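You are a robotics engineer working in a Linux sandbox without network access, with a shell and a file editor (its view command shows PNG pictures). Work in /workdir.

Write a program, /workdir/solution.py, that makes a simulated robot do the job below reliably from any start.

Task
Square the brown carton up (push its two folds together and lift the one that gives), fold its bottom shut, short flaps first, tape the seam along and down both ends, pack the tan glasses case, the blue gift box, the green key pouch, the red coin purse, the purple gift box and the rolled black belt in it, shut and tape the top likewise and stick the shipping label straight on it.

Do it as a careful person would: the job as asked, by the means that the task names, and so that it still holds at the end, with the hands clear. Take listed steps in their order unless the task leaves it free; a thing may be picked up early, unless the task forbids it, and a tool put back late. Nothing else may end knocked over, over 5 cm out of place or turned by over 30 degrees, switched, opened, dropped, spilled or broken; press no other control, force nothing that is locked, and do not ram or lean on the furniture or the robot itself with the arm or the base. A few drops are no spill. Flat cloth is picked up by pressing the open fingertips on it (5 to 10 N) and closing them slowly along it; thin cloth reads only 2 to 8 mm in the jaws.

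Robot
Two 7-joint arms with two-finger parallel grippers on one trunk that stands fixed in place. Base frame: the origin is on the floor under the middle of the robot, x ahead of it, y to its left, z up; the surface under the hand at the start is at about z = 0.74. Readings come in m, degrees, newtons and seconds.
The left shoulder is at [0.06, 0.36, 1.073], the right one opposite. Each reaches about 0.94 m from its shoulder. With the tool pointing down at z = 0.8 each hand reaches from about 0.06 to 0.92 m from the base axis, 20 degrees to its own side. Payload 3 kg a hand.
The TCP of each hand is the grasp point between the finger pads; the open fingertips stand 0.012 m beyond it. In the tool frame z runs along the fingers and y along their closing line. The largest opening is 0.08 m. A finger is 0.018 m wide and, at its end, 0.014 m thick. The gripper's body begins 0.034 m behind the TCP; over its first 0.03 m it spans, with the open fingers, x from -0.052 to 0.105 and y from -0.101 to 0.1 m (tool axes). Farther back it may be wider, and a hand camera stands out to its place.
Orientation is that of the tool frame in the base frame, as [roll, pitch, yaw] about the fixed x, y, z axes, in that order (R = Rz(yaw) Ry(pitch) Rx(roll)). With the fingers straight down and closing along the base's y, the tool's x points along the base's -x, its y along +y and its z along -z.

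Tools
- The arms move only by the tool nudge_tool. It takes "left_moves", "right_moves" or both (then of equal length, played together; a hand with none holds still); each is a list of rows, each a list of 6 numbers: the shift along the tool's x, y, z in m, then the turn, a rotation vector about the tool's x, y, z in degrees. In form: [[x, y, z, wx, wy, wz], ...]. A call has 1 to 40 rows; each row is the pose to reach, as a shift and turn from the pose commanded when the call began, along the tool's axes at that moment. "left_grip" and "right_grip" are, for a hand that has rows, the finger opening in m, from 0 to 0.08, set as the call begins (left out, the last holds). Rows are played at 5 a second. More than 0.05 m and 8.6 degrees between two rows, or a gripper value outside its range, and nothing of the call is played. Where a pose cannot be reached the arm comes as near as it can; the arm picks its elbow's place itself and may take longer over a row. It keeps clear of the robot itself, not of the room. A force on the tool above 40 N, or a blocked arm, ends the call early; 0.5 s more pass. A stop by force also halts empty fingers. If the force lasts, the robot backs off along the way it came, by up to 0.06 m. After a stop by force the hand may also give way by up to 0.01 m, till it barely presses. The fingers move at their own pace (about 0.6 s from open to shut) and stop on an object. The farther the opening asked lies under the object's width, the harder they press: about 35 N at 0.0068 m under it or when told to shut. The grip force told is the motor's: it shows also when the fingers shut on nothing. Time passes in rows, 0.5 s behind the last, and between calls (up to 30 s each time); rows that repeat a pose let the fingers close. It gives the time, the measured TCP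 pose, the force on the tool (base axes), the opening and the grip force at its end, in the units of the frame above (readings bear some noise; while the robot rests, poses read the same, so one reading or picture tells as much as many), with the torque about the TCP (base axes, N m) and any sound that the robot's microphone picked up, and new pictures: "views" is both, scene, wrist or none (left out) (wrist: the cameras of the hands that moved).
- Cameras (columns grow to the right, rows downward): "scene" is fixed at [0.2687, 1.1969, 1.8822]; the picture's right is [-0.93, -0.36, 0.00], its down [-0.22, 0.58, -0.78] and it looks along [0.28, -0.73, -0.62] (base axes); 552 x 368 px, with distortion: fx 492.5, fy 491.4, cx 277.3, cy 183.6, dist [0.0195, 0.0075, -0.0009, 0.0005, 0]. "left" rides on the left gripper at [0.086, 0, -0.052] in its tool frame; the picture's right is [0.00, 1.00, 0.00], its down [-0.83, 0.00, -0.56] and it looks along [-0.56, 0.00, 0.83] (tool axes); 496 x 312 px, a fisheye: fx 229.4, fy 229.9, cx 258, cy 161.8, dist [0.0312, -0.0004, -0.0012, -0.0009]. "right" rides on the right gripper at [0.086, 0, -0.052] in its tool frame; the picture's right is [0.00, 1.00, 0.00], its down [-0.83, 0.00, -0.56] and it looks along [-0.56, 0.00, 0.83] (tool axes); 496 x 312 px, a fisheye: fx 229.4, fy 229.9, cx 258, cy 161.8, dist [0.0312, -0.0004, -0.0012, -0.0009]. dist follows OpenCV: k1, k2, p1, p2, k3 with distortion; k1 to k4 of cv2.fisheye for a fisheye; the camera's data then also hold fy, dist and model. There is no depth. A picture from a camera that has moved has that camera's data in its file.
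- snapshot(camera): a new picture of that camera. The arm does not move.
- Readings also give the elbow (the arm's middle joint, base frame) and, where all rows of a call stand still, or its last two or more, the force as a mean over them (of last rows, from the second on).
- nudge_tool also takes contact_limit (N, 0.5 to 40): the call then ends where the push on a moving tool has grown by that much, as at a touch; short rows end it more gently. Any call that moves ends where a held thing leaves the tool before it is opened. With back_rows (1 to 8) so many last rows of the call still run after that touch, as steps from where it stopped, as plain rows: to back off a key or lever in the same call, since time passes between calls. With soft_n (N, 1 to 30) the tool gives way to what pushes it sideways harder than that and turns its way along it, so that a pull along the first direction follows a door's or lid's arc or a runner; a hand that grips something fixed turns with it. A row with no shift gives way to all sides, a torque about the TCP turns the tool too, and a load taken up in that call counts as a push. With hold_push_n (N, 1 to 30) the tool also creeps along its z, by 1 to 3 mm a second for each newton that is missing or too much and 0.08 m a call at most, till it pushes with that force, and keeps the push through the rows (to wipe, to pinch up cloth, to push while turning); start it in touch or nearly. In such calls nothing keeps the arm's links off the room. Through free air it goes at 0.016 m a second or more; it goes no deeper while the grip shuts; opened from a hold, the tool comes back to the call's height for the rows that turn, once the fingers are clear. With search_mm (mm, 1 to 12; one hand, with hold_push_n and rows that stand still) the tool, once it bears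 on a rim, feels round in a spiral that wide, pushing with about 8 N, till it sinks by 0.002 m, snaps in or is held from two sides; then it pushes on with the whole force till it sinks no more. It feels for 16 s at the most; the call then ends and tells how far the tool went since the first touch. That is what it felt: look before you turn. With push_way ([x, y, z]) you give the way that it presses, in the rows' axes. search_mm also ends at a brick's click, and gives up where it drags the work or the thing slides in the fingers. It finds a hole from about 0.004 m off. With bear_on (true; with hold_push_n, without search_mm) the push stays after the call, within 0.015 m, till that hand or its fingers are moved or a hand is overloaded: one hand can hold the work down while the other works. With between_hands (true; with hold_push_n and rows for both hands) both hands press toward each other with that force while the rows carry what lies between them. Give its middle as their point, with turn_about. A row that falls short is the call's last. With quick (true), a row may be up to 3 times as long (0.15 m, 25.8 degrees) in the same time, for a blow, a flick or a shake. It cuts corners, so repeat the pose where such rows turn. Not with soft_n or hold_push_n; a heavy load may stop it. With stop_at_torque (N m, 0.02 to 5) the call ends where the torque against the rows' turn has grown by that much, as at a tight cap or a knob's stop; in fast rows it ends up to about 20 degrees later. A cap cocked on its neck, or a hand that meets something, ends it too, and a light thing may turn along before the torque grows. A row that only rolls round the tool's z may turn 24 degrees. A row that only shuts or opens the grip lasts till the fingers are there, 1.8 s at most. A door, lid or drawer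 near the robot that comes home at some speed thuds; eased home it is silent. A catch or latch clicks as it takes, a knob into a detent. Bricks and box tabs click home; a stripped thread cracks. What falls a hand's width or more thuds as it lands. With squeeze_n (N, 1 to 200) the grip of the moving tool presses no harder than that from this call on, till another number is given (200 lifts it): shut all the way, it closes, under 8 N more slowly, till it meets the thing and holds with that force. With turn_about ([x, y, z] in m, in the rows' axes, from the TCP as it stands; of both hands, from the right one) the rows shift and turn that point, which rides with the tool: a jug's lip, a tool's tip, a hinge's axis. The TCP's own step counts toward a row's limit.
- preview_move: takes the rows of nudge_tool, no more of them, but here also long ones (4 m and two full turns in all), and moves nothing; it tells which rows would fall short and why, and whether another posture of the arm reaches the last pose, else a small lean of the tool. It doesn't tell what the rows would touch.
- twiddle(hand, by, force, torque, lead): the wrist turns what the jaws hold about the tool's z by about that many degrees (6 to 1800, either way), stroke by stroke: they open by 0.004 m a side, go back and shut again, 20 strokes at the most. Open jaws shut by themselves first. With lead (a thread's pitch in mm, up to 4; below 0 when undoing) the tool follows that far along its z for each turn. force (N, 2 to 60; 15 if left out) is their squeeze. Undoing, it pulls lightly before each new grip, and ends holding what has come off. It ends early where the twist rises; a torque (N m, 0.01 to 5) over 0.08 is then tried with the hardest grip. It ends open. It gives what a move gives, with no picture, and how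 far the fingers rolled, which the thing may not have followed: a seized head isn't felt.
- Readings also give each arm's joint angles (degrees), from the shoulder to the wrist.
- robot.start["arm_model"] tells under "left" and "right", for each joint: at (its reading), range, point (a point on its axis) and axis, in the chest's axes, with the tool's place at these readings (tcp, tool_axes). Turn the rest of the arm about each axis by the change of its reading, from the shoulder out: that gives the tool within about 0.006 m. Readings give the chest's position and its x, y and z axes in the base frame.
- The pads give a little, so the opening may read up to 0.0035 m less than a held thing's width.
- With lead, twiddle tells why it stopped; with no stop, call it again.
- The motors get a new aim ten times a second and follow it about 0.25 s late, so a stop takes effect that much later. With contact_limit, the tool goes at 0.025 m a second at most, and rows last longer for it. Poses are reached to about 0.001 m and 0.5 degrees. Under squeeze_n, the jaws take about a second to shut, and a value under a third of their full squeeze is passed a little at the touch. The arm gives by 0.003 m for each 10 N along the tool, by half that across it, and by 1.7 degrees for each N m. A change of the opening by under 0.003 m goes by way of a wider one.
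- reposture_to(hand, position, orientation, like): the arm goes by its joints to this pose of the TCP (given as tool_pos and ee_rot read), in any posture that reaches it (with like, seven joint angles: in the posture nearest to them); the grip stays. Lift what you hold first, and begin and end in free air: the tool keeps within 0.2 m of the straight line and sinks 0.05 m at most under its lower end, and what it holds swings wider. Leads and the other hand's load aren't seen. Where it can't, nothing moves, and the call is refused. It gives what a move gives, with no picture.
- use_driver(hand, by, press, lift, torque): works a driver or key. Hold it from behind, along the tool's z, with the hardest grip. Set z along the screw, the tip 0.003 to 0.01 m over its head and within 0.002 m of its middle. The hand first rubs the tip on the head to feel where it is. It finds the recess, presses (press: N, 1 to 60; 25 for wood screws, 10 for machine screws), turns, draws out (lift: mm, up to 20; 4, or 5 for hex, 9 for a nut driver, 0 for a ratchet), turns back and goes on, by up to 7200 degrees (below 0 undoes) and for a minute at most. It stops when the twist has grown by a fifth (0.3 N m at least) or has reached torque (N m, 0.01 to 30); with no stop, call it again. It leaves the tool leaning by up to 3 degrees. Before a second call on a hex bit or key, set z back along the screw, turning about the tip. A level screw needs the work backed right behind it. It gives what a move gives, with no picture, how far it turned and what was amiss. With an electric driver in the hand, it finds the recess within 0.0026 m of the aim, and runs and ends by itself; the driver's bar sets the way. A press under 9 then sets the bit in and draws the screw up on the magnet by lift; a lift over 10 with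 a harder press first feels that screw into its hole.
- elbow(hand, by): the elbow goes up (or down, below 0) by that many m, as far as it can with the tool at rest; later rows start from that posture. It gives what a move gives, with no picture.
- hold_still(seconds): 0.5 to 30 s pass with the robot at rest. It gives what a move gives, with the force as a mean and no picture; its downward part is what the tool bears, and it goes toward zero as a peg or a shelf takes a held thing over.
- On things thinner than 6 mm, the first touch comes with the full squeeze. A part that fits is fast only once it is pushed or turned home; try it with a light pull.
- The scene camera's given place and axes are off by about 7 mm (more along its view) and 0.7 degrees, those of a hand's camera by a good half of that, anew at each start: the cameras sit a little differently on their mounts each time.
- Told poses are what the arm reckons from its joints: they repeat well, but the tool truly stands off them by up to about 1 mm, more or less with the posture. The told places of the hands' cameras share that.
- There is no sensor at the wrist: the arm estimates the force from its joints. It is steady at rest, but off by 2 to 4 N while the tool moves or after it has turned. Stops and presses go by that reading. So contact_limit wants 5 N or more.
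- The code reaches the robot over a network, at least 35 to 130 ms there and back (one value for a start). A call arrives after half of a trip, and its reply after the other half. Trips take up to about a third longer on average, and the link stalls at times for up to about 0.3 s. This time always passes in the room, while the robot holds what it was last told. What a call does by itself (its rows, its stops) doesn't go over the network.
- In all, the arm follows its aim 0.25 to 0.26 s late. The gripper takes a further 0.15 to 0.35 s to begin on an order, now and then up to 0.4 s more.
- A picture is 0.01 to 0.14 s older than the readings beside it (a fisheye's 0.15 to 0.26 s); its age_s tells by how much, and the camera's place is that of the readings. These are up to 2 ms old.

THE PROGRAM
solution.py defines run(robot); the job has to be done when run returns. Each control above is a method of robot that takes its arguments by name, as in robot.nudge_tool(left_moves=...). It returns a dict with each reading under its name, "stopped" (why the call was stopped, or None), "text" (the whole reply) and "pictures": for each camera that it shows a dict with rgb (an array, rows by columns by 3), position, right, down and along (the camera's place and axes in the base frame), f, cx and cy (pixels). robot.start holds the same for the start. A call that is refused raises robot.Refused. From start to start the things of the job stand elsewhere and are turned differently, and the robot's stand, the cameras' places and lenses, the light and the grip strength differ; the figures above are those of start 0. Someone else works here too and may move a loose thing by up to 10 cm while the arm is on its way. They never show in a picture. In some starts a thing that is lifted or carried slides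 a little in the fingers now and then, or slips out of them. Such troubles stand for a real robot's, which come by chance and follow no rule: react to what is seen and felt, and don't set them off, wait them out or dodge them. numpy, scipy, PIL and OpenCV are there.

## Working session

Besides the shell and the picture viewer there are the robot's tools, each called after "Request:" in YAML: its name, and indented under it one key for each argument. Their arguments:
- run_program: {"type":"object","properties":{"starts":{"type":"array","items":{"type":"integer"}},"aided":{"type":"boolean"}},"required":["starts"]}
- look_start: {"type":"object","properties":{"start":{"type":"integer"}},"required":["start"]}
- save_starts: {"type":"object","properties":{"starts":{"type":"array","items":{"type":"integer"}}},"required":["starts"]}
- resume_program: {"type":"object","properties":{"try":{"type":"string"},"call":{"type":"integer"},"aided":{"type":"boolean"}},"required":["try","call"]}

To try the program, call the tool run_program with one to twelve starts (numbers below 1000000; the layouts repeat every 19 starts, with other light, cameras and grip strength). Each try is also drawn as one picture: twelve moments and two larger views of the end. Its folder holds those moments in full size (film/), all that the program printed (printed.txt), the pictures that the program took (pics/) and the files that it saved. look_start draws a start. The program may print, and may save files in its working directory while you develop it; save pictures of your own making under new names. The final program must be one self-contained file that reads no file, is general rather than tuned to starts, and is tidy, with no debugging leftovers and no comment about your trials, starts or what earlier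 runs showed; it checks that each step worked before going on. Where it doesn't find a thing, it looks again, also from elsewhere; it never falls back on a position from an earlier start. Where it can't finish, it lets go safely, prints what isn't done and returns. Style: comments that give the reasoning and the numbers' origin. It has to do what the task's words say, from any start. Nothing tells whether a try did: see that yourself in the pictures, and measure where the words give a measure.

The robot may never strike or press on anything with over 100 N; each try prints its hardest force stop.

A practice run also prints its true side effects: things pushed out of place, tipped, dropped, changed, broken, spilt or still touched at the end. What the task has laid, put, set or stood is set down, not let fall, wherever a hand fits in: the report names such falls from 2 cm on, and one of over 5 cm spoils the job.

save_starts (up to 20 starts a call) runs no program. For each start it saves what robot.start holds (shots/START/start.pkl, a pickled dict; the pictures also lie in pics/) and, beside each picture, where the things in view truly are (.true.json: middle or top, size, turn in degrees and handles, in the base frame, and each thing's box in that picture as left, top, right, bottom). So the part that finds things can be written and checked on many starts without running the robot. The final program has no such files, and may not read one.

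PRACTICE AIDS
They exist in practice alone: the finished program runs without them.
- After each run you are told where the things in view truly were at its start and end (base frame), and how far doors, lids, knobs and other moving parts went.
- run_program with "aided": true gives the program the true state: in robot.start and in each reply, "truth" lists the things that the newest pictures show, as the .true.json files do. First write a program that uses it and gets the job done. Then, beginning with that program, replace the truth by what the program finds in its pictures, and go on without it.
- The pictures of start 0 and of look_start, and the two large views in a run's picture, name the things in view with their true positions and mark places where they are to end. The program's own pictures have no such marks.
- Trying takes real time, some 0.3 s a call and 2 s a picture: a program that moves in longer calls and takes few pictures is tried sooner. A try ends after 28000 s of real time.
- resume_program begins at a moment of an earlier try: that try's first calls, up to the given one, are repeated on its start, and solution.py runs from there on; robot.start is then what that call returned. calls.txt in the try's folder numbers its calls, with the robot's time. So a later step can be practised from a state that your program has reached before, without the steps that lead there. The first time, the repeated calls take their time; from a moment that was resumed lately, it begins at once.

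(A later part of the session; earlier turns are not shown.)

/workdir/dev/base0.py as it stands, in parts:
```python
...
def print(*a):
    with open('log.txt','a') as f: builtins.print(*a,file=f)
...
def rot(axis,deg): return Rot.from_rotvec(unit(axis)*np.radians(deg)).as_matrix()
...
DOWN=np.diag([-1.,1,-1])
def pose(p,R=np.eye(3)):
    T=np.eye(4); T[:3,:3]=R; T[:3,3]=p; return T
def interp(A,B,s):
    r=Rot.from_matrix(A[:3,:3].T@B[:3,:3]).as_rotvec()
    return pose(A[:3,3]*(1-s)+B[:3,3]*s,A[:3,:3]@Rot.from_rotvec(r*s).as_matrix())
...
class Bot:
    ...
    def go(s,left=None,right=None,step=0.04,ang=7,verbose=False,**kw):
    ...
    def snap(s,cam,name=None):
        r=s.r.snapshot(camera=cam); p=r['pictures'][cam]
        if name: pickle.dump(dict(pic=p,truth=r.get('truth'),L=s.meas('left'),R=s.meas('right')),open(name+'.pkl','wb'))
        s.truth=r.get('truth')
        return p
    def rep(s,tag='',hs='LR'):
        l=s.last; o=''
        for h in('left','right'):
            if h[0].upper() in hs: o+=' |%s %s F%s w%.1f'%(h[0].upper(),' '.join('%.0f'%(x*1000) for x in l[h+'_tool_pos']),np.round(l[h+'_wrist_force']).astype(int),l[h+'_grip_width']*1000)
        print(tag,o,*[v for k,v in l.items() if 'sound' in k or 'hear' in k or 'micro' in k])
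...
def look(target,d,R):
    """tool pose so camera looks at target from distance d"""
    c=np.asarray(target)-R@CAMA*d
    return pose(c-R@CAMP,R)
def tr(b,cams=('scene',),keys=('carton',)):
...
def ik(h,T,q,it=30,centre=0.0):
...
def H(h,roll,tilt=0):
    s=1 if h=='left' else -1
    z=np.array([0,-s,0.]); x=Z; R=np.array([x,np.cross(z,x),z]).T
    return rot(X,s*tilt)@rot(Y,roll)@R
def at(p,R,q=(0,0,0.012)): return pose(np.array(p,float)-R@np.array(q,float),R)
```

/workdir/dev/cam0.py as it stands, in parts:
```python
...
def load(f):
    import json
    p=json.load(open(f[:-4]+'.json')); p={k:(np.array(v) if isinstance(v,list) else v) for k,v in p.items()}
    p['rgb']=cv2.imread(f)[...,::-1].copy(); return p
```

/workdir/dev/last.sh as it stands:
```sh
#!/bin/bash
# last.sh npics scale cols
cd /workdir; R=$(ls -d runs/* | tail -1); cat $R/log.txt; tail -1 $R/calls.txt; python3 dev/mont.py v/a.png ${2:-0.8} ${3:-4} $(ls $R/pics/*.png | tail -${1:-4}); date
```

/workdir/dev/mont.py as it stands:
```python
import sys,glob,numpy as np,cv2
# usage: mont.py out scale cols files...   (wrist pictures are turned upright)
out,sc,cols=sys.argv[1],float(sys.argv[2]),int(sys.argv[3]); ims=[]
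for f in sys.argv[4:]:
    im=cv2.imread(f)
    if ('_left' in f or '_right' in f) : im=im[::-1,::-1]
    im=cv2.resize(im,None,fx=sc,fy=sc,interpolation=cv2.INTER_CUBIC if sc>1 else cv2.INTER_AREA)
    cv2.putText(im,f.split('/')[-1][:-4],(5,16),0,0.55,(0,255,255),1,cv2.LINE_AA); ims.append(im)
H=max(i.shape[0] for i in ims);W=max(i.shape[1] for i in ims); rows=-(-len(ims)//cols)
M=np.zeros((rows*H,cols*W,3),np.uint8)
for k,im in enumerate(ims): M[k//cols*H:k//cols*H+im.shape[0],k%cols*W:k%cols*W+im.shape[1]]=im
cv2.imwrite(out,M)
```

View /workdir/v/a.png

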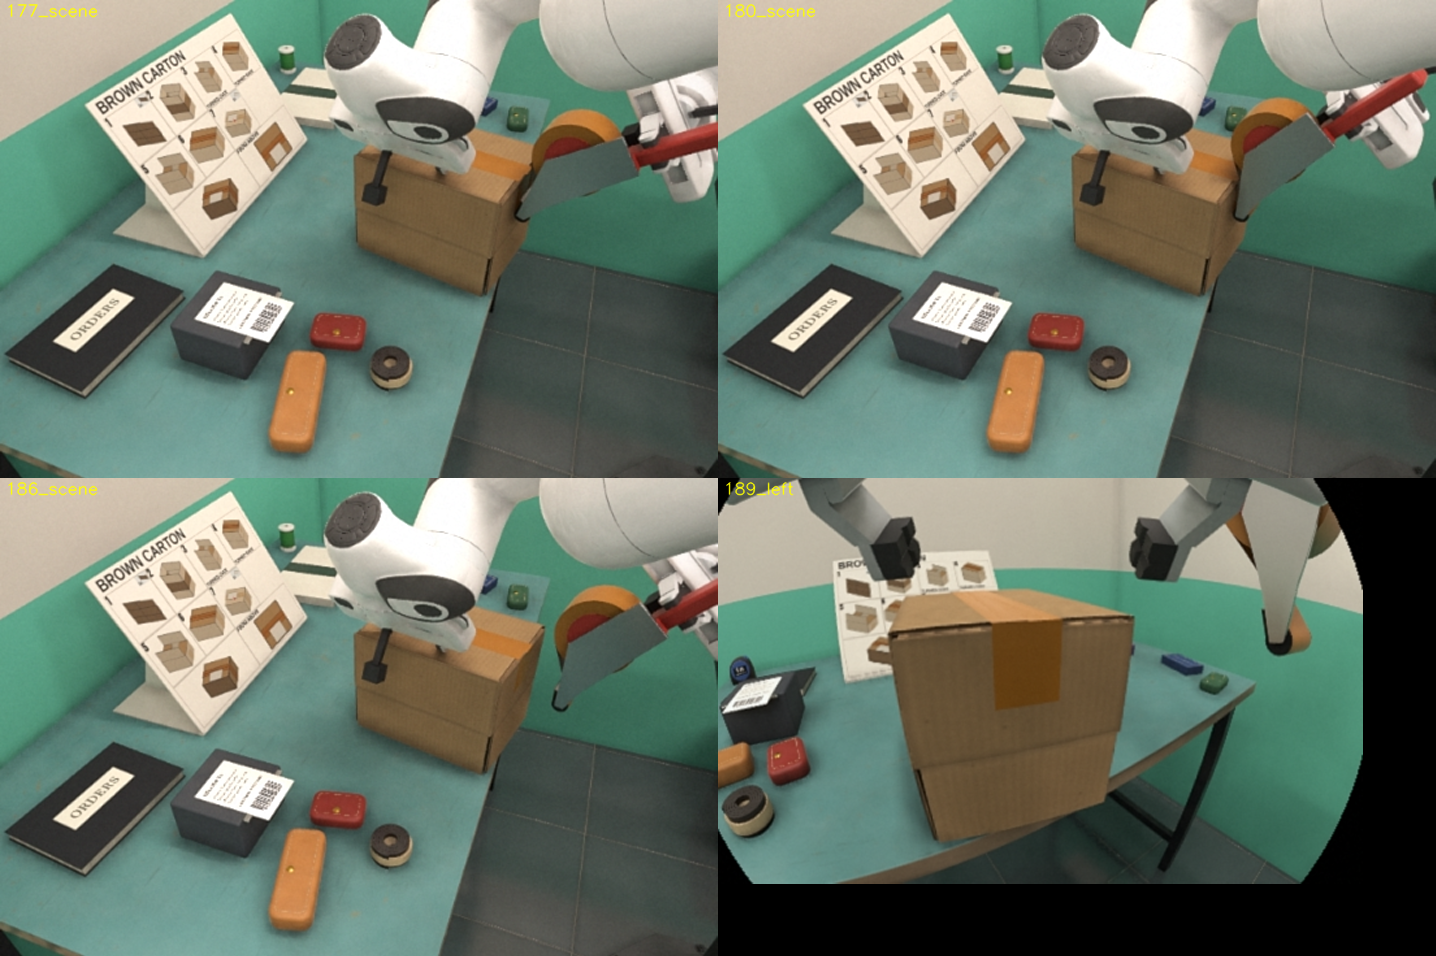

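```bash
cd /workdir
cat dev/e6.py; cat dev/e7.py; cat dev/e10.py
```

```text
def run(robot):
    b=Bot(robot)
    C=pose([0.650,-0.1135,0.828],rot(Z,-3))
    def hands(C,gap):
        return dict(left=C@at([0,0.123+gap-0.004,0.035],H('left',-30)),right=C@at([0,-0.123-gap-0.004,0.035],H('right',-30)))
    w=hands(C,0.03)
    b.go(left=[pose([0.5,0.2,1.0],DOWN),pose([0,0.05,0.08])@w['left'],w['left']],right=[pose([0.6,-0.33,1.02],DOWN),pose([0,-0.03,0.08])@w['right'],w['right']],left_grip=0.05,right_grip=0.05); b.rep()
    b.go(**hands(C,-0.003),step=0.01); b.rep('pinch')
    W=[hands(pose([0.65+0.03*s,-0.11+0.07*s,0.90],rot(Z,-3+3*s)@rot(Y,90*s)),-0.003) for s in np.linspace(0,1,14)]
    C=pose([0.68,-0.04,0.885],rot(Y,90)); W.append(hands(C,-0.003))
    b.go(left=[w['left'] for w in W],right=[w['right'] for w in W],step=0.02); b.rep('turned'); tr(b,('scene',),('carton',))
    C=pose([0.68,-0.04,0.877],rot(Y,90))
    b.go(**hands(C,-0.003),step=0.004); b.rep('set')
    b.go(**hands(C,0.03),step=0.01); b.rep('free')
    b.go(left=[pose([0,0.04,0.2])@b.cmd['left'],look([0.68,-0.04,0.95],0.33,rot(Z,-60)@DOWN)],right=[pose([0,-0.04,0.2])@b.cmd['right'],look([0.68,-0.04,0.95],0.33,rot(Z,60)@rot(Y,-20)@DOWN)])
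    tr(b,('left','right','scene'),('carton',))
C=np.array([0.6795,-0.0425,0.923])
def S(h,phi,r=0.055,off=0.003):
    s=1 if h=='left' else -1; t=np.radians(phi)
    p=C+[0.028,s*(0.122-r*np.sin(t)+off*np.cos(t)),r*np.cos(t)+off*np.sin(t)]
    k=0.054 if phi<=90 else 0.04
    if phi>90: p=p+[0,s*0.014*max(0,1-(phi-90)/20),0]
    return at(p,DOWN,(0,-s*k,0.012))
def run(robot):
    b=Bot(robot)
    b.go(left=[pose([0.7,0.2,1.06],H('left',20)),pose([0.7,0.2,1.06],H('left',-20,60)),pose([0,0.02,0.07])@S('left',0),pose([0,0.02,0])@S('left',0)],
         right=[pose([0.7,-0.28,1.06],H('right',20)),pose([0.7,-0.28,1.06],H('right',-20,60)),pose([0,-0.02,0.07])@S('right',0),pose([0,-0.02,0])@S('right',0)],left_grip=0.08,right_grip=0.08); b.rep()
    p=0
    for phi in (45,90,20,110,40,130,60):
        b.go(**{h:[S(h,a) for a in np.linspace(p,phi,int(abs(phi-p)/10)+2)[1:]] for h in('left','right')},**(dict(contact_limit=20) if phi>90 else {})); p=phi; b.rep(str(phi))
        tr(b,('scene',),('bottom flap','inside','left wall'))
BX=pose([0.65,-0.02,0.927],rot(Z,-12))
NOSE=np.array([-0.196,-0.034,0]);RG=np.array([Z,-Y,X]).T
def G(x,z,a,y=0): return BX@at([x,y,z],rot(Z,90)@rot(X,a)@RG,NOSE)
def Lf(h,phi,r=0.055,off=0.003):
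    s=1 if h=='left' else -1; t=np.radians(phi)
    p=[0,s*(0.087-r*np.sin(t)+off*np.cos(t)),r*np.cos(t)+off*np.sin(t)]
    return BX@at(p,rot(X,-s*25)@rot(Z,-s*90)@DOWN,(-0.009 if phi<60 else 0.009,0,0.012))
def run(robot):
    b=Bot(robot)
    b.go(left=pose([0.71,0.1,1.06],DOWN),right=pose([0.71,-0.19,1.06],DOWN))
    B0=pose([0.6825,-0.0325,0.927],rot(Z,-87)); g=pose([0,-0.087,0.072],rot(Z,180)@DOWN)
    b.go(left=pose([0.68,0.25,1.08],rot(Z,-102)@DOWN),right=[pose([0.62,-0.19,1.06],rot(Z,80)@DOWN),pose([0,0,0.06])@B0@g,B0@g],right_grip=0.04)
    b.go(right=B0@g,right_grip=0,squeeze_n=15)
    b.go(right=[interp(B0,BX,s)@g for s in np.linspace(0,1,14)])
    b.go(right=BX@g,right_grip=0.04,squeeze_n=200)
    b.go(left=[b.cmd['left']]*2+[pose([0,0.02,0.07])@Lf('left',0),pose([0,0.02,0])@Lf('left',0)],
         right=[pose([0,0,0.07])@BX@g,pose([0.62,-0.2,1.08],rot(Z,80)@DOWN),pose([0,-0.02,0.07])@Lf('right',0),pose([0,-0.02,0])@Lf('right',0)],right_grip=0.08); b.rep()
    p=0
    for phi in (25,35,45,60,90,30):
        b.go(**{h:[Lf(h,a) for a in np.linspace(p,phi,int(abs(phi-p)/10)+2)[1:]] for h in('left','right')}); p=phi; b.rep(str(phi))
        tr(b,('scene',),('bottom flap',))
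        if b.last['stopped']: return
    RL=rot(Y,-15)@DOWN
    b.go(left=[pose([0,0.02,0.06])@b.cmd['left'],pose([0.63,0.08,1.05],rot(Z,-60)@DOWN),BX@at([-0.06,0,0.09],RL)],right=[pose([0,-0.06,0.06])@b.cmd['right'],pose([0.68,-0.3,1.05],rot(Z,40)@DOWN),pose([0.70,-0.367,0.95],DOWN)],right_grip=0.05)
    b.go(left=BX@at([-0.06,0,0.000],RL),right=pose([0.70,-0.367,0.769],DOWN),step=0.02); b.rep('held')
    b.go(right=b.cmd['right'],right_grip=0)
    b.go(right=[pose([0.70,-0.367,1.1],DOWN),pose([-0.02,-0.15,0])@G(0.16,0.03,5),G(0.16,0.03,5),G(0.15,-0.05,5)]); b.rep('ready'); print(b.last['right_joint angles'])
    tr(b,('left','right','scene'),('bottom flap','inside','tape'))
```

```bash
cd /workdir; cat > dev/e19.py <<'E'
def P(h,C,roll,t,gap,up=0.01):
    s=1 if h=='left' else -1; e=0.009*np.sign(t)
    return C@pose([0,0,0],rot(Y,roll))@at([0,s*(0.089+gap),up+e],H(h,0)@rot(Y,-t),(e,0,0.012))
def run(robot):
    b=Bot(robot); T=pose([0.697,-0.3965,0.769],DOWN); HS=('left','right')
    b.go(left=[pose([0.5,0.2,1.05],rot(Z,-40)@DOWN),pose([0.6,0.25,1.05],rot(Z,-90)@DOWN)],right=[pose([0.55,-0.38,1.1],DOWN),pose([0,0,0.1])@T,pose([0,0,0.01])@T])
    b.go(right=T); b.rep('gun down'); b.go(right=T,right_grip=0.05)
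    b.go(right=[pose([0,0,0.15])@T,pose([0.6,-0.3,1.05],rot(Z,80)@DOWN)])
    C=pose([0.649,-0.024,0.876],rot(Z,-11)); up=pose([0,0,0.07])
    b.go(**{h:[pose([0,0,0.1])@P(h,C,-180,-30,0.06),P(h,C,-180,-12,0.02)] for h in HS},left_grip=0.07,right_grip=0.07); b.rep('ready'); b.snap('scene')
    b.go(**{h:P(h,C,-180,-12,-0.004) for h in HS},step=0.01); b.rep('pinch')
    C2=pose([0.67,-0.024,0.876],rot(Z,-5))
    b.go(**{h:[up@P(h,C,-180,0,-0.004)]+[up@P(h,C,r,0,-0.004) for r in range(-174,-89,6)] for h in HS},step=0.02); b.rep('half'); b.snap('scene')
    b.go(**{h:[up@P(h,C,r,0,-0.004) for r in range(-84,1,6)]+[P(h,interp(up@C,C2,s),0,30*s,-0.004) for s in np.linspace(0.2,1,5)] for h in HS},step=0.02); b.rep('over'); b.snap('scene')
    C3=pose([0,0,-0.083])@C2
    b.go(**{h:[pose([0,0,0.008])@P(h,C3,0,30,-0.004),P(h,C3,0,30,-0.004)] for h in HS},step=0.02); b.rep('set'); b.snap('scene')
    b.go(**{h:P(h,C3,0,30,0.02) for h in HS},step=0.01); b.rep('free')
    b.go(left=[pose([0,0.04,0.2])@b.cmd['left'],pose([0.68,0.2,1.06],H('left',-30,60)),look([0.67,-0.024,0.85],0.3,rot(Z,-80)@rot(Y,15)@DOWN)],right=[pose([0,-0.04,0.2])@b.cmd['right'],pose([0.68,-0.25,1.06],H('right',-30,60)),pose([0.65,-0.3,1.0],DOWN)])
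    print(b.last['left_joint angles'],b.last['right_joint angles'])
    tr(b,('left','scene'),('carton',))
E
cat dev/base0.py dev/g.py dev/e19.py > solution.py
```

```text
(no output)
```

Request:
resume_program:
  try: "029_start2"
  call: 148
  aided: true

```text
start 2: the program ran to its end; ended at 307 s after 17 calls; force stops 0; side effects: none; picture: runs/030_start2/film.png
truly, at the start (base frame, m): brown carton middle [0.738, 0.035, 0.742], turned -90.0 degrees; tan glasses case middle [0.737, 0.368, 0.756], turned 106.0 degrees; brown carton inside top [0.693, 0.035, 0.828], turned -90.0 degrees; blue gift box middle [0.707, -0.547, 0.751], turned -17.0 degrees; green key pouch middle [0.595, -0.501, 0.751], turned 97.0 degrees; red coin purse middle [0.735, 0.24, 0.752], turned -167.0 degrees; purple gift box middle [0.88, -0.517, 0.754], turned 151.0 degrees; rolled black belt middle [0.64, 0.277, 0.755], turned 103.0 degrees; shipping label middle [0.848, 0.3, 0.815], turned -90.0 degrees; brown carton right bottom flap middle [0.648, -0.17, 0.745], turned to -0.0 degrees (shut 90.0, open 0.0); brown carton back bottom flap middle [0.644, -0.135, 0.752], turned to 0.0 degrees (shut 90.0, open 0.0); brown carton left bottom flap middle [0.648, 0.07, 0.749], turned to 0.0 degrees (shut 90.0, open 0.0); brown carton back wall middle [0.738, -0.135, 0.752], turned to 178.0 degrees (shut 90.0, open 0.0); brown carton front bottom flap middle [0.644, 0.035, 0.742], turned to 0.0 degrees (shut 90.0, open 0.0); red tape gun middle [0.752, -0.35, 0.769], turned 0.0 degrees; brown carton left wall middle [0.738, 0.07, 0.749], turned to 2.0 degrees (shut 90.0, open 0.0)
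truly, at the end (base frame, m): brown carton middle [0.666, -0.112, 0.792], turned 175.0 degrees; tan glasses case middle [0.737, 0.368, 0.756], turned 106.0 degrees; brown carton inside top [0.673, -0.025, 0.748], turned 175.0 degrees; blue gift box middle [0.707, -0.547, 0.751], turned -17.0 degrees; green key pouch middle [0.595, -0.501, 0.751], turned 97.0 degrees; red coin purse middle [0.735, 0.24, 0.752], turned -167.0 degrees; purple gift box middle [0.88, -0.517, 0.754], turned 151.0 degrees; rolled black belt middle [0.64, 0.277, 0.755], turned 103.0 degrees; shipping label middle [0.848, 0.3, 0.815], turned -90.0 degrees; brown carton back top flap middle [0.678, 0.061, 0.886], turned to 1.0 degrees (shut 90.0, open 0.0); brown carton front top flap middle [0.666, -0.111, 0.886], turned to 1.0 degrees (shut 90.0, open 0.0); brown carton right top flap middle [0.55, -0.014, 0.882], turned to -0.0 degrees (shut 90.0, open 0.0); brown carton left top flap middle [0.793, -0.035, 0.882], turned to -0.0 degrees (shut 90.0, open 0.0); brown carton back wall middle [0.678, 0.062, 0.792], turned to 91.1 degrees (shut 90.0, open 0.0); red tape gun middle [0.753, -0.38, 0.769], turned 0.0 degrees; brown carton right wall middle [0.551, -0.014, 0.792], turned to 88.9 degrees (shut 90.0, open 0.0)
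truly, parts that move: brown carton right bottom flap turns from 90 (shut) to 0 (open) degrees: -0 at the start, -0 to 89.9 on the way, 89.9 at the end; brown carton back bottom flap turns from 90 (shut) to 0 (open) degrees: 0 at the start, 0 to 90.3 on the way, 90.2 at the end; brown carton left bottom flap turns from 90 (shut) to 0 (open) degrees: 0 at the start, 0 to 90 on the way, 90 at the end; brown carton back wall turns from 90 (shut) to 0 (open) degrees: 178 at the start, 91.1 to 178 on the way, 91.1 at the end; brown carton front bottom flap turns from 90 (shut) to 0 (open) degrees: 0 at the start, 0 to 90.3 on the way, 90.2 at the end; brown carton left wall turns from 90 (shut) to 0 (open) degrees: 2 at the start, 2 to 88.9 on the way, 88.9 at the end; brown carton back top flap turns from 90 (shut) to 0 (open) degrees: 1.2 at the start, 1 to 1.2 on the way, 1 at the end; brown carton right top flap turns from 90 (shut) to 0 (open) degrees: -0 at the start, -0 to -0 on the way, -0 at the end
```

```bash
cd /workdir; dev/last.sh 6 1 3
```

```text
gun down  |L 601 249 1049 F[ 1 -6  7] w80.0 |R 697 -397 769 F[ 0 -1 -4] w21.8
ready  |L 672 95 868 F[ 4 -2  9] w69.8 |R 626 -145 868 F[-1 -2  0] w69.8
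pinch  |L 669 77 868 F[4 5 8] w70.2 |R 631 -125 868 F[-1 -9 -1] w69.8
half  |L 660 77 944 F[11  6  2] w69.8 |R 622 -121 945 F[ 0 -5 -4] w69.8
over  |L 680 78 893 F[ 6 10 -8] w70.2 |R 662 -128 892 F[ 0 -5 -3] w69.8
set  |L 680 79 811 F[ 5 11 -2] w69.8 |R 662 -128 810 F[ 0 -4  1] w69.8
free  |L 681 99 809 F[ 5  2 -8] w69.8 |R 660 -147 810 F[ 2  2 -2] w69.8
[24.1, 39.1, 15.3, 62.8, -19.9, 90.7, -41.6] [-39.5, 17.3, 48.2, 113.6, -15.6, 55.5, 16.5]
   TRUTH brown carton [0.666, -0.112, 0.792] yaw 175.0 tilt 90; brown carton inside [0.673, -0.025, 0.748] yaw 175.0 tilt None; back top flap=1; front top flap=1; right top flap=-0; left top flap=-0; back wall=91.1; right wall=88.9
165 307.3 s snapshot
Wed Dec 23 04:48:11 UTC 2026
```

View /workdir/v/a.png

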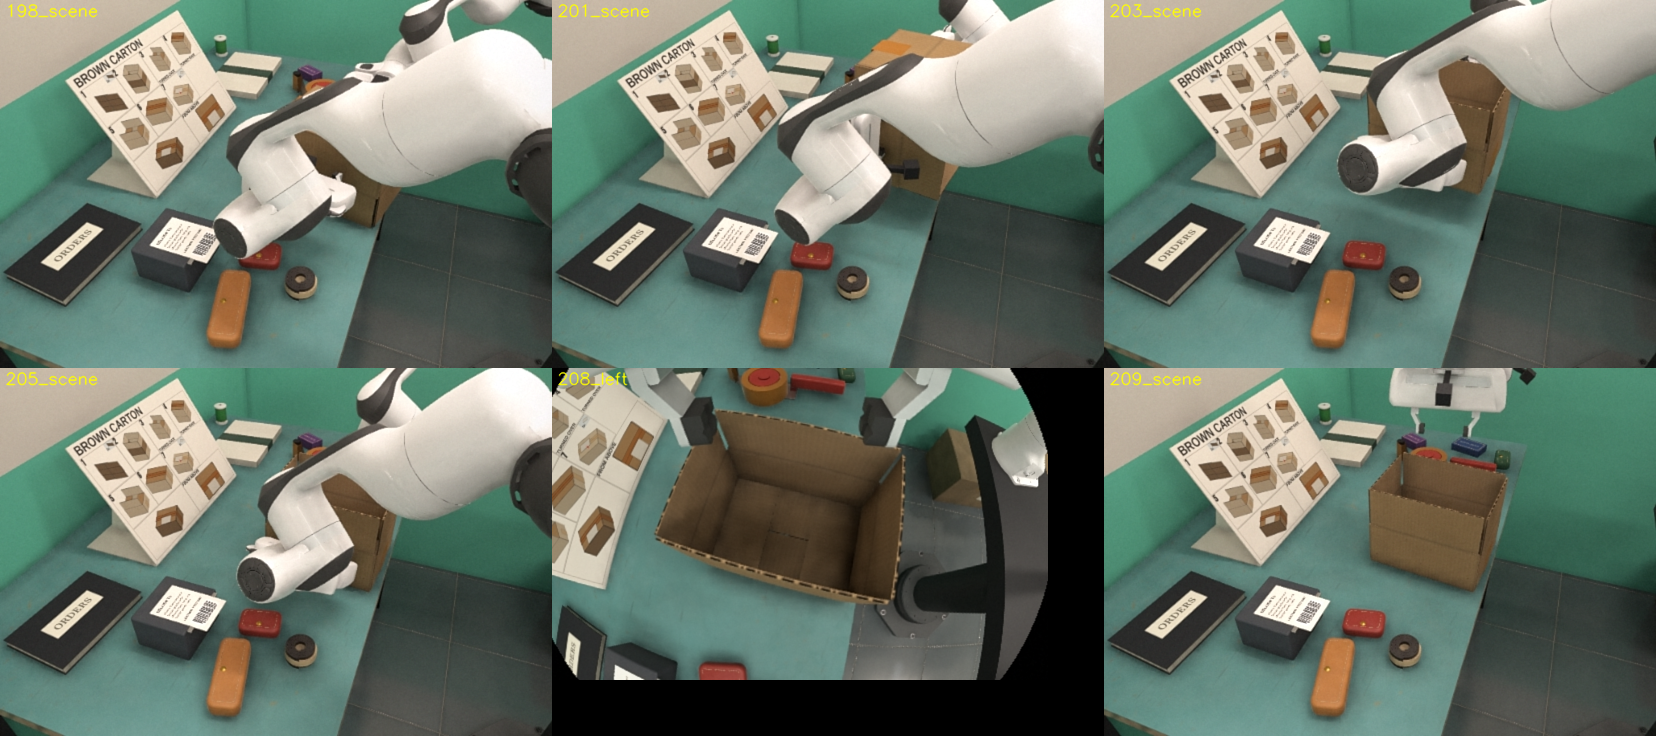

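```bash
cd /workdir
cat dev/lay.py; cat > dev/reach.py <<'E'
import sys; sys.path.insert(0,'dev')
exec(open('dev/base0.py').read()); print=builtins.print
import json,glob
def things(s):
    d={}
    for f in sorted(glob.glob('shots/%d/pics/*.true.json'%s)):
        for t in json.load(open(f))['things']: d[t['name']]=t
    return d
IT=['tan glasses case','red coin purse','rolled black belt','blue gift box','green key pouch','purple gift box','shipping label','red tape gun']
if __name__=='__main__':
  for s in range(19):
    d=things(s); o='%2d'%s
    for n in IT:
        if n not in d: o+=' |      --      '; continue
        t=d[n]; c=np.array(t['centre']); v=c[:2]-[0.06,0.36*np.sign(c[1])]
        o+=' |%3d %3d r%2d %3d'%(c[0]*100,c[1]*100,np.linalg.norm(v)*100,(t['yaw']-np.degrees(np.arctan2(v[1],v[0]))+90)%180-90)
    print(o)
E
python3 dev/reach.py; python3 dev/lay.py
```

```text
import json,glob,numpy as np,cv2
def things(s):
    d={}
    for f in sorted(glob.glob(f'/workdir/shots/{s}/pics/*.true.json')):
        for t in json.load(open(f))['things']: d[t['name']]=t
    if 'brown carton' not in d:
        t=d['brown carton inside'];a=np.radians(t['yaw']+90);d['brown carton']=dict(yaw=t['yaw'],centre=list(np.array(t['top'])+.045*np.array([np.cos(a),np.sin(a),0])))
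    return d
if __name__=='__main__':
    ims=[]
    for s in range(19):
        d=things(s); S=260; im=np.full((170,400,3),255,np.uint8)
        px=lambda p:(int(200-p[1]*S),int(165-(p[0]-0.45)*S))
        def rect(c,l,w,yaw,col):
            a=np.radians(yaw);u=np.array([np.cos(a),np.sin(a)]);v=np.array([-u[1],u[0]])
            cv2.fillPoly(im,[np.array([px(np.array(c[:2])+u*l/2*i+v*w/2*j) for i,j in((1,1),(1,-1),(-1,-1),(-1,1))])],col,cv2.LINE_AA);return u,v
        for x in(0.54,0.7,1.0): cv2.line(im,px((x,.75)),px((x,-.75)),(200,200,200))
        for y in(-.4,-.2,0,.2,.4): cv2.line(im,px((.5,y)),px((1.05,y)),(200,200,200))
        c=d['brown carton'];u,v=rect(c['centre'],.24,.1,c['yaw'],(0,0,0));m=np.array(c['centre'][:2])+u*.085
        rect(m,.41,.268,c['yaw'],(140,190,220));rect(m,.41,.1,c['yaw'],(100,150,190))
        for n,col in(('tan glasses case',(0,140,255)),('blue gift box',(255,0,0)),('green key pouch',(0,160,0)),('red coin purse',(0,0,255)),('purple gift box',(200,0,160)),('rolled black belt',(0,0,0))):
            if n in d: rect(d[n]['centre'],*d[n]['size'][:2],d[n]['yaw'],col)
        if 'shipping label' in d:
            l=d['shipping label'];u,v=rect(l['centre'],.076,.114,l['yaw'],(0,0,0));rect(np.array(l['centre'][:2])+v*.026,.11,.12,l['yaw'],(80,80,80));rect(l['centre'],.076,.114,l['yaw'],(220,220,220))
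        if 'red tape gun' in d:
            g=d['red tape gun'];a=np.radians(g['yaw']);u=np.array([np.cos(a),np.sin(a)]);v=np.array([-u[1],u[0]]);o=np.array(g['centre'][:2])-.052*u-.017*v
            rect(o-.04*u,.12,.022,g['yaw'],(60,60,220));cv2.circle(im,px(o+.089*u+.026*v),int(.055*S),(40,100,180),-1);cv2.circle(im,px(o+.196*u-.034*v),4,(0,0,0),-1)
        cv2.putText(im,str(s),(3,18),0,.6,(0,0,0),2);cv2.rectangle(im,(0,0),(399,169),(0,0,0));ims.append(im)
    ims.append(ims[0]*0+255)
    cv2.imwrite('/workdir/v/a.png',np.vstack([np.hstack(ims[i:i+4]) for i in range(0,20,4)]))
 0 | 75  23 r70 -84 | 90 -10 r88  26 | 66  21 r62 -33 | 85 -62 r83 -11 | 81 -50 r77 -51 | 62 -57 r60  79 | 87  26 r82  84 | 78 -36 r72  -8
 1 | 61  36 r55 -32 | 82  29 r76  12 | 62  24 r57   5 | 78 -38 r72   1 | 62 -43 r57 -79 | 92 -46 r86  59 | 79  42 r73  70 | 73 -26 r67 -11
 2 | 73  36 r67 -74 | 73  24 r68  23 | 64  27 r58 -68 | 70 -54 r67   0 | 59 -50 r55 -68 | 88 -51 r83 -18 | 84  30 r79 -85 | 75 -35 r69   0
 3 | 57  37 r51 -77 | 75  23 r70 -51 | 68  41 r63 -62 | 78 -56 r75  40 | 66 -49 r61 -60 | 91 -51 r86  48 | 84  30 r79 -85 | 75 -35 r69   0
 4 | 71  69 r73  54 | 62  45 r57 -46 | 87  68 r87  79 | 77 -29 r71  19 | 60 -24 r55  54 | 92 -23 r87  35 | 83  53 r79  70 | 75  -8 r74 -29
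 5 | 70  57 r67 -13 | 74  37 r68  -3 | 63  40 r57 -83 | 82 -37 r76  70 | 69 -30 r63  -6 | 92 -34 r86   0 | 86  40 r80  88 | 72 -17 r69 -10
 6 | 77  43 r72   8 | 74  28 r68  79 | 65  30 r59  58 | 78 -51 r73 -59 | 92 -52 r87  45 | 61 -51 r57 -82 | 84  28 r79 -83 | 72 -28 r66   8
 7 | 84  69 r84  67 | 60  42 r55 -66 | 66  57 r64 -30 | 77 -28 r71 -18 | 64 -26 r59 -63 | 93 -23 r88  61 | 87  54 r83  49 | 76  -9 r75 -18
 8 | 86  56 r83 -14 | 90  23 r85  49 | 66  41 r60 -62 | 89 -34 r83 -29 | 65 -31 r59 -16 | 75 -44 r70  22 | 78  44 r73  82 |      --      
 9 | 74  47 r69  50 | 91  23 r86   9 | 62  40 r56  13 | 79 -39 r73  85 | 67 -42 r61 -37 | 93 -32 r87 -78 | 85  39 r79  84 | 72 -23 r67 -15
10 | 68  50 r64   0 | 88  22 r83  85 | 67  35 r61 -14 | 77 -43 r72  68 | 59 -41 r53   0 | 89 -41 r83 -73 | 76  36 r70 -82 | 79 -25 r74   8
11 | 60  57 r58  35 | 74  36 r68 -32 | 61  44 r56 -25 | 79 -34 r73  28 | 67 -40 r61 -76 | 91 -33 r85  64 | 84  45 r79  83 | 75 -20 r71 -13
12 | 62  50 r57  78 | 93  26 r88  57 | 75  41 r69   8 | 76 -32 r70  -5 | 68 -40 r62  -8 | 88 -38 r82 -35 | 84  45 r79  83 | 75 -20 r71 -13
13 | 64  49 r59  18 | 69  33 r63  26 | 59  31 r53  22 | 71 -38 r65 -23 | 58 -38 r52  51 | 83 -38 r77  -9 | 82  35 r76 -81 | 71 -22 r67 -21
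14 | 59  48 r54  71 | 73  55 r69  -7 | 71  41 r65  65 | 69 -40 r63  52 | 64 -31 r58  -3 | 82 -33 r76  37 | 85  48 r80  63 | 73 -19 r68  -8
15 | 60  48 r56 -89 | 73  46 r68  30 | 61  35 r55 -42 | 81 -48 r76   6 | 60 -43 r54  83 | 91 -47 r86  88 | 84  35 r78 -89 | 75 -30 r69  -4
16 | 71  36 r65  70 | 59  32 r53 -82 | 60  54 r57 -85 | 63 -45 r58 -89 | 74 -41 r68  -2 | 91 -45 r86  47 | 83  42 r77  74 |      --      
17 | 67  57 r64  85 | 93  27 r88  78 | 69  43 r63  28 | 89 -33 r83 -50 | 62 -35 r56  38 | 74 -32 r68 -86 | 85  45 r80 -81 | 79 -16 r76 -18
18 | 81  47 r75   8 | 62  45 r57   6 | 62  33 r56 -86 | 78 -48 r73  82 | 62 -49 r58  47 | 89 -49 r84 -12 | 84  35 r78 -89 | 75 -30 r69  -4
```

View /workdir/v/a.png

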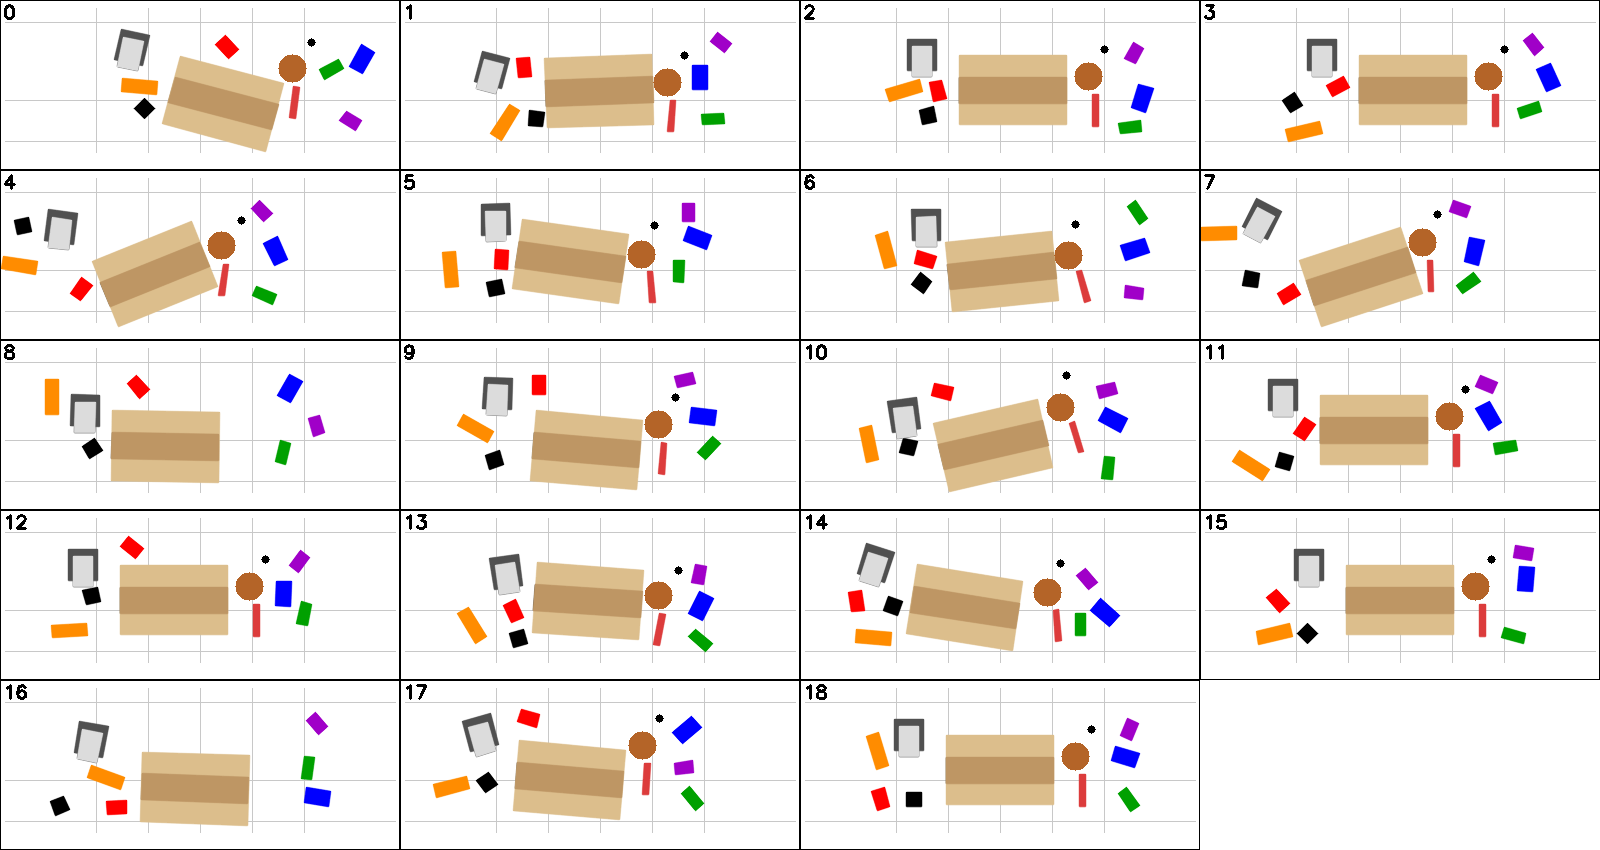

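```bash
cd /workdir; cat > /tmp/r.py <<'E'
exec(open('dev/base0.py').read()); print=builtins.print
for z in (0.76,0.82,0.9,1.0):
  o=[]
  for lam in(-20,-10,0,10,15,20,25,30,40,50,70):
    q=[0,5,0,120,0,55,0]; r=0.6
    while 1:
        q,e=ik('right',pose([0.06+r,-0.36,z],rot(Y,-lam)@DOWN),q,60)
        if e>0.001: break
        r+=0.005
    o.append('%d:%.3f'%(lam,r-0.005))
  print(z,*o)
E
python3 /tmp/r.py
```

```text
0.76 -20:0.725 -10:0.765 0:0.800 10:0.830 15:0.845 20:0.855 25:0.865 30:0.875 40:0.595 50:0.595 70:0.595
0.82 -20:0.730 -10:0.770 0:0.805 10:0.840 15:0.855 20:0.865 25:0.880 30:0.890 40:0.900 50:0.595 70:0.595
0.9 -20:0.730 -10:0.765 0:0.805 10:0.840 15:0.855 20:0.870 25:0.885 30:0.895 40:0.915 50:0.595 70:0.595
1.0 -20:0.715 -10:0.755 0:0.795 10:0.830 15:0.850 20:0.865 25:0.880 30:0.895 40:0.920 50:0.935 70:0.595
```

```bash
cd /workdir
cat > dev/e20.py <<'E'
HS=('left','right')
def Fo(h,C,half,phi,r=0.065):
    # inner finger's pad draws the flap outward; C: frame at hinge height, y across
    s=1 if h=='left' else -1; t=np.radians(phi)
    return C@at([0,s*(half+r*np.sin(t)-0.002*np.cos(t)),r*np.cos(t)+0.002*np.sin(t)],DOWN,(0,-s*0.03,0.012))
def flare(b,C,half,top):
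    up=pose([0,0,0.07])
    b.go(**{h:[up@Fo(h,C,half,-8),Fo(h,C,half,-8)] for h in HS},left_grip=0.06,right_grip=0.06)
    b.go(**{h:[Fo(h,C,half,a) for a in range(0,top+1,10)] for h in HS}); b.rep('flared')
    b.go(**{h:[Fo(h,C,half,a) for a in range(top,9,-10)]+[up@Fo(h,C,half,10)] for h in HS}); tr(b,('scene',),('top flap','inside'))
def run(robot):
    b=Bot(robot)
    b.go(left=pose([0.65,0.25,1.05],rot(Z,-95)@DOWN),right=pose([0.65,-0.25,1.05],rot(Z,85)@DOWN))
    C=pose([0.672,-0.025,0.843],rot(Z,-5)); up=pose([0,0,0.07])
    def Lo(h,phi,r=0.065):
        s=1 if h=='left' else -1; t=np.radians(phi)
        return C@at([0,s*(0.087+r*np.sin(t)-0.002*np.cos(t)),r*np.cos(t)+0.002*np.sin(t)],rot(X,-s*10)@rot(Z,-s*90)@DOWN,(0.009,0,0.012))
    b.go(**{h:[up@Lo(h,-10),Lo(h,-10)] for h in HS},left_grip=0.08,right_grip=0.08); b.rep('in')
    b.go(**{h:[Lo(h,a) for a in range(0,71,10)] for h in HS}); b.rep('flared')
    b.go(**{h:[Lo(h,a) for a in range(70,9,-10)]+[up@Lo(h,10)] for h in HS}); tr(b,('scene',),('top flap','inside'))
    g=pose([-0.122,0,0.068],rot(Z,90)@DOWN); C2=pose([0.64,-0.03,0.843],rot(Z,-90))
    b.go(left=pose([0.62,0.36,1.05],DOWN),right=[b.cmd['right']])
    b.go(right=[up@C@g,C@g],right_grip=0.04)
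    b.go(right=C@g,right_grip=0,squeeze_n=15)
    b.go(right=[interp(C,C2,s)@g for s in np.linspace(0,1,14)])
    b.go(right=C2@g,right_grip=0.04,squeeze_n=200)
    b.go(right=[up@C2@g,pose([0.62,-0.2,1.02],DOWN)])
    flare(b,pose([0.64,-0.03,0.839]),0.122,70)
    b.go(right=pose([0.62,-0.35,1.02],DOWN),left=look([0.64,-0.03,0.8],0.33,rot(Y,10)@DOWN)); tr(b,('left',),('carton',))
E
cat dev/base0.py dev/g.py dev/e20.py > solution.py
```

```text
(no output)
```

Request:
resume_program:
  try: "030_start2"
  call: 165
  aided: true

```text
start 2: the program ran to its end; ended at 346 s after 17 calls; force stops 0; side effects: none; picture: runs/031_start2/film.png
truly, at the start (base frame, m): brown carton middle [0.738, 0.035, 0.742], turned -90.0 degrees; tan glasses case middle [0.737, 0.368, 0.756], turned 106.0 degrees; brown carton inside top [0.693, 0.035, 0.828], turned -90.0 degrees; blue gift box middle [0.707, -0.547, 0.751], turned -17.0 degrees; green key pouch middle [0.595, -0.501, 0.751], turned 97.0 degrees; red coin purse middle [0.735, 0.24, 0.752], turned -167.0 degrees; purple gift box middle [0.88, -0.517, 0.754], turned 151.0 degrees; rolled black belt middle [0.64, 0.277, 0.755], turned 103.0 degrees; shipping label middle [0.848, 0.3, 0.815], turned -90.0 degrees; brown carton right bottom flap middle [0.648, -0.17, 0.745], turned to -0.0 degrees (shut 90.0, open 0.0); brown carton back bottom flap middle [0.644, -0.135, 0.752], turned to 0.0 degrees (shut 90.0, open 0.0); brown carton left bottom flap middle [0.648, 0.07, 0.749], turned to 0.0 degrees (shut 90.0, open 0.0); brown carton back wall middle [0.738, -0.135, 0.752], turned to 178.0 degrees (shut 90.0, open 0.0); brown carton front bottom flap middle [0.644, 0.035, 0.742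], turned to 0.0 degrees (shut 90.0, open 0.0); red tape gun middle [0.752, -0.35, 0.769], turned 0.0 degrees; brown carton left wall middle [0.738, 0.07, 0.749], turned to 2.0 degrees (shut 90.0, open 0.0)
truly, at the end (base frame, m): brown carton middle [0.55, -0.03, 0.792], turned 89.0 degrees; tan glasses case middle [0.737, 0.368, 0.756], turned 106.0 degrees; brown carton inside top [0.637, -0.032, 0.748], turned 89.0 degrees; blue gift box middle [0.707, -0.547, 0.751], turned -17.0 degrees; green key pouch middle [0.595, -0.501, 0.751], turned 97.0 degrees; red coin purse middle [0.735, 0.24, 0.752], turned -167.0 degrees; purple gift box middle [0.88, -0.517, 0.754], turned 151.0 degrees; rolled black belt middle [0.64, 0.277, 0.755], turned 103.0 degrees; shipping label middle [0.848, 0.3, 0.815], turned -90.0 degrees; brown carton front top flap middle [0.527, -0.03, 0.879], turned to -32.6 degrees (shut 90.0, open 0.0); brown carton left top flap middle [0.635, -0.175, 0.875], turned to -33.1 degrees (shut 90.0, open 0.0); brown carton right top flap middle [0.638, 0.115, 0.875], turned to -33.0 degrees (shut 90.0, open 0.0); brown carton back top flap middle [0.747, -0.03, 0.879], turned to -32.5 degrees (shut 90.0, open 0.0); brown carton left wall middle [0.635, -0.152, 0.792], turned to 88.9 degrees (shut 90.0, open 0.0); brown carton right wall middle [0.639, 0.092, 0.792], turned to 88.9 degrees (shut 90.0, open 0.0); brown carton back wall middle [0.724, -0.03, 0.792], turned to 91.1 degrees (shut 90.0, open 0.0)
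truly, parts that move: brown carton right bottom flap turns from 90 (shut) to 0 (open) degrees: -0 at the start, -0 to 89.9 on the way, 89.9 at the end; brown carton back bottom flap turns from 90 (shut) to 0 (open) degrees: 0 at the start, 0 to 90.3 on the way, 90.1 at the end; brown carton left bottom flap turns from 90 (shut) to 0 (open) degrees: 0 at the start, 0 to 90 on the way, 89.9 at the end; brown carton back wall turns from 90 (shut) to 0 (open) degrees: 178 at the start, 91.1 to 178 on the way, 91.1 at the end; brown carton front bottom flap turns from 90 (shut) to 0 (open) degrees: 0 at the start, 0 to 90.2 on the way, 90.1 at the end; brown carton left wall turns from 90 (shut) to 0 (open) degrees: 2 at the start, 2 to 88.9 on the way, 88.9 at the end; brown carton left top flap turns from 90 (shut) to 0 (open) degrees: -0 at the start, -68.6 to -0 on the way, -33.1 at the end; brown carton back top flap turns from 90 (shut) to 0 (open) degrees: 1 at the start, -68 to 1.1 on the way, -32.5 at the end
```

```bash
cd /workdir; dev/last.sh 3 1 3
```

```text
in  |L 678 41 921 F[ 1 -5  8] w80.0 |R 666 -92 919 F[-2 -3  1] w80.0
flared  |L 683 114 882 F[  2 -10  14] w80.0 |R 659 -164 882 F[-2  0  5] w80.0
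   TRUTH front top flap=-32.7; back top flap=-32.7; right top flap=-0; left top flap=-0
flared  |L 639 182 877 F[ 0 -2  4] w60.1 |R 640 -242 876 F[0 1 3] w60.5
   TRUTH left top flap=-33.1; right top flap=-33; back top flap=-32.5; front top flap=-32.6
   TRUTH brown carton [0.55, -0.03, 0.792] yaw 89.0 tilt 90; brown carton inside [0.637, -0.032, 0.748] yaw 89.0 tilt None; front top flap=-32.6; left top flap=-33.1; right top flap=-33; back top flap=-32.5; left wall=88.9; right wall=88.9; back wall=91.1
182 345.6 s snapshot
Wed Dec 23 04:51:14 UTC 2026
```

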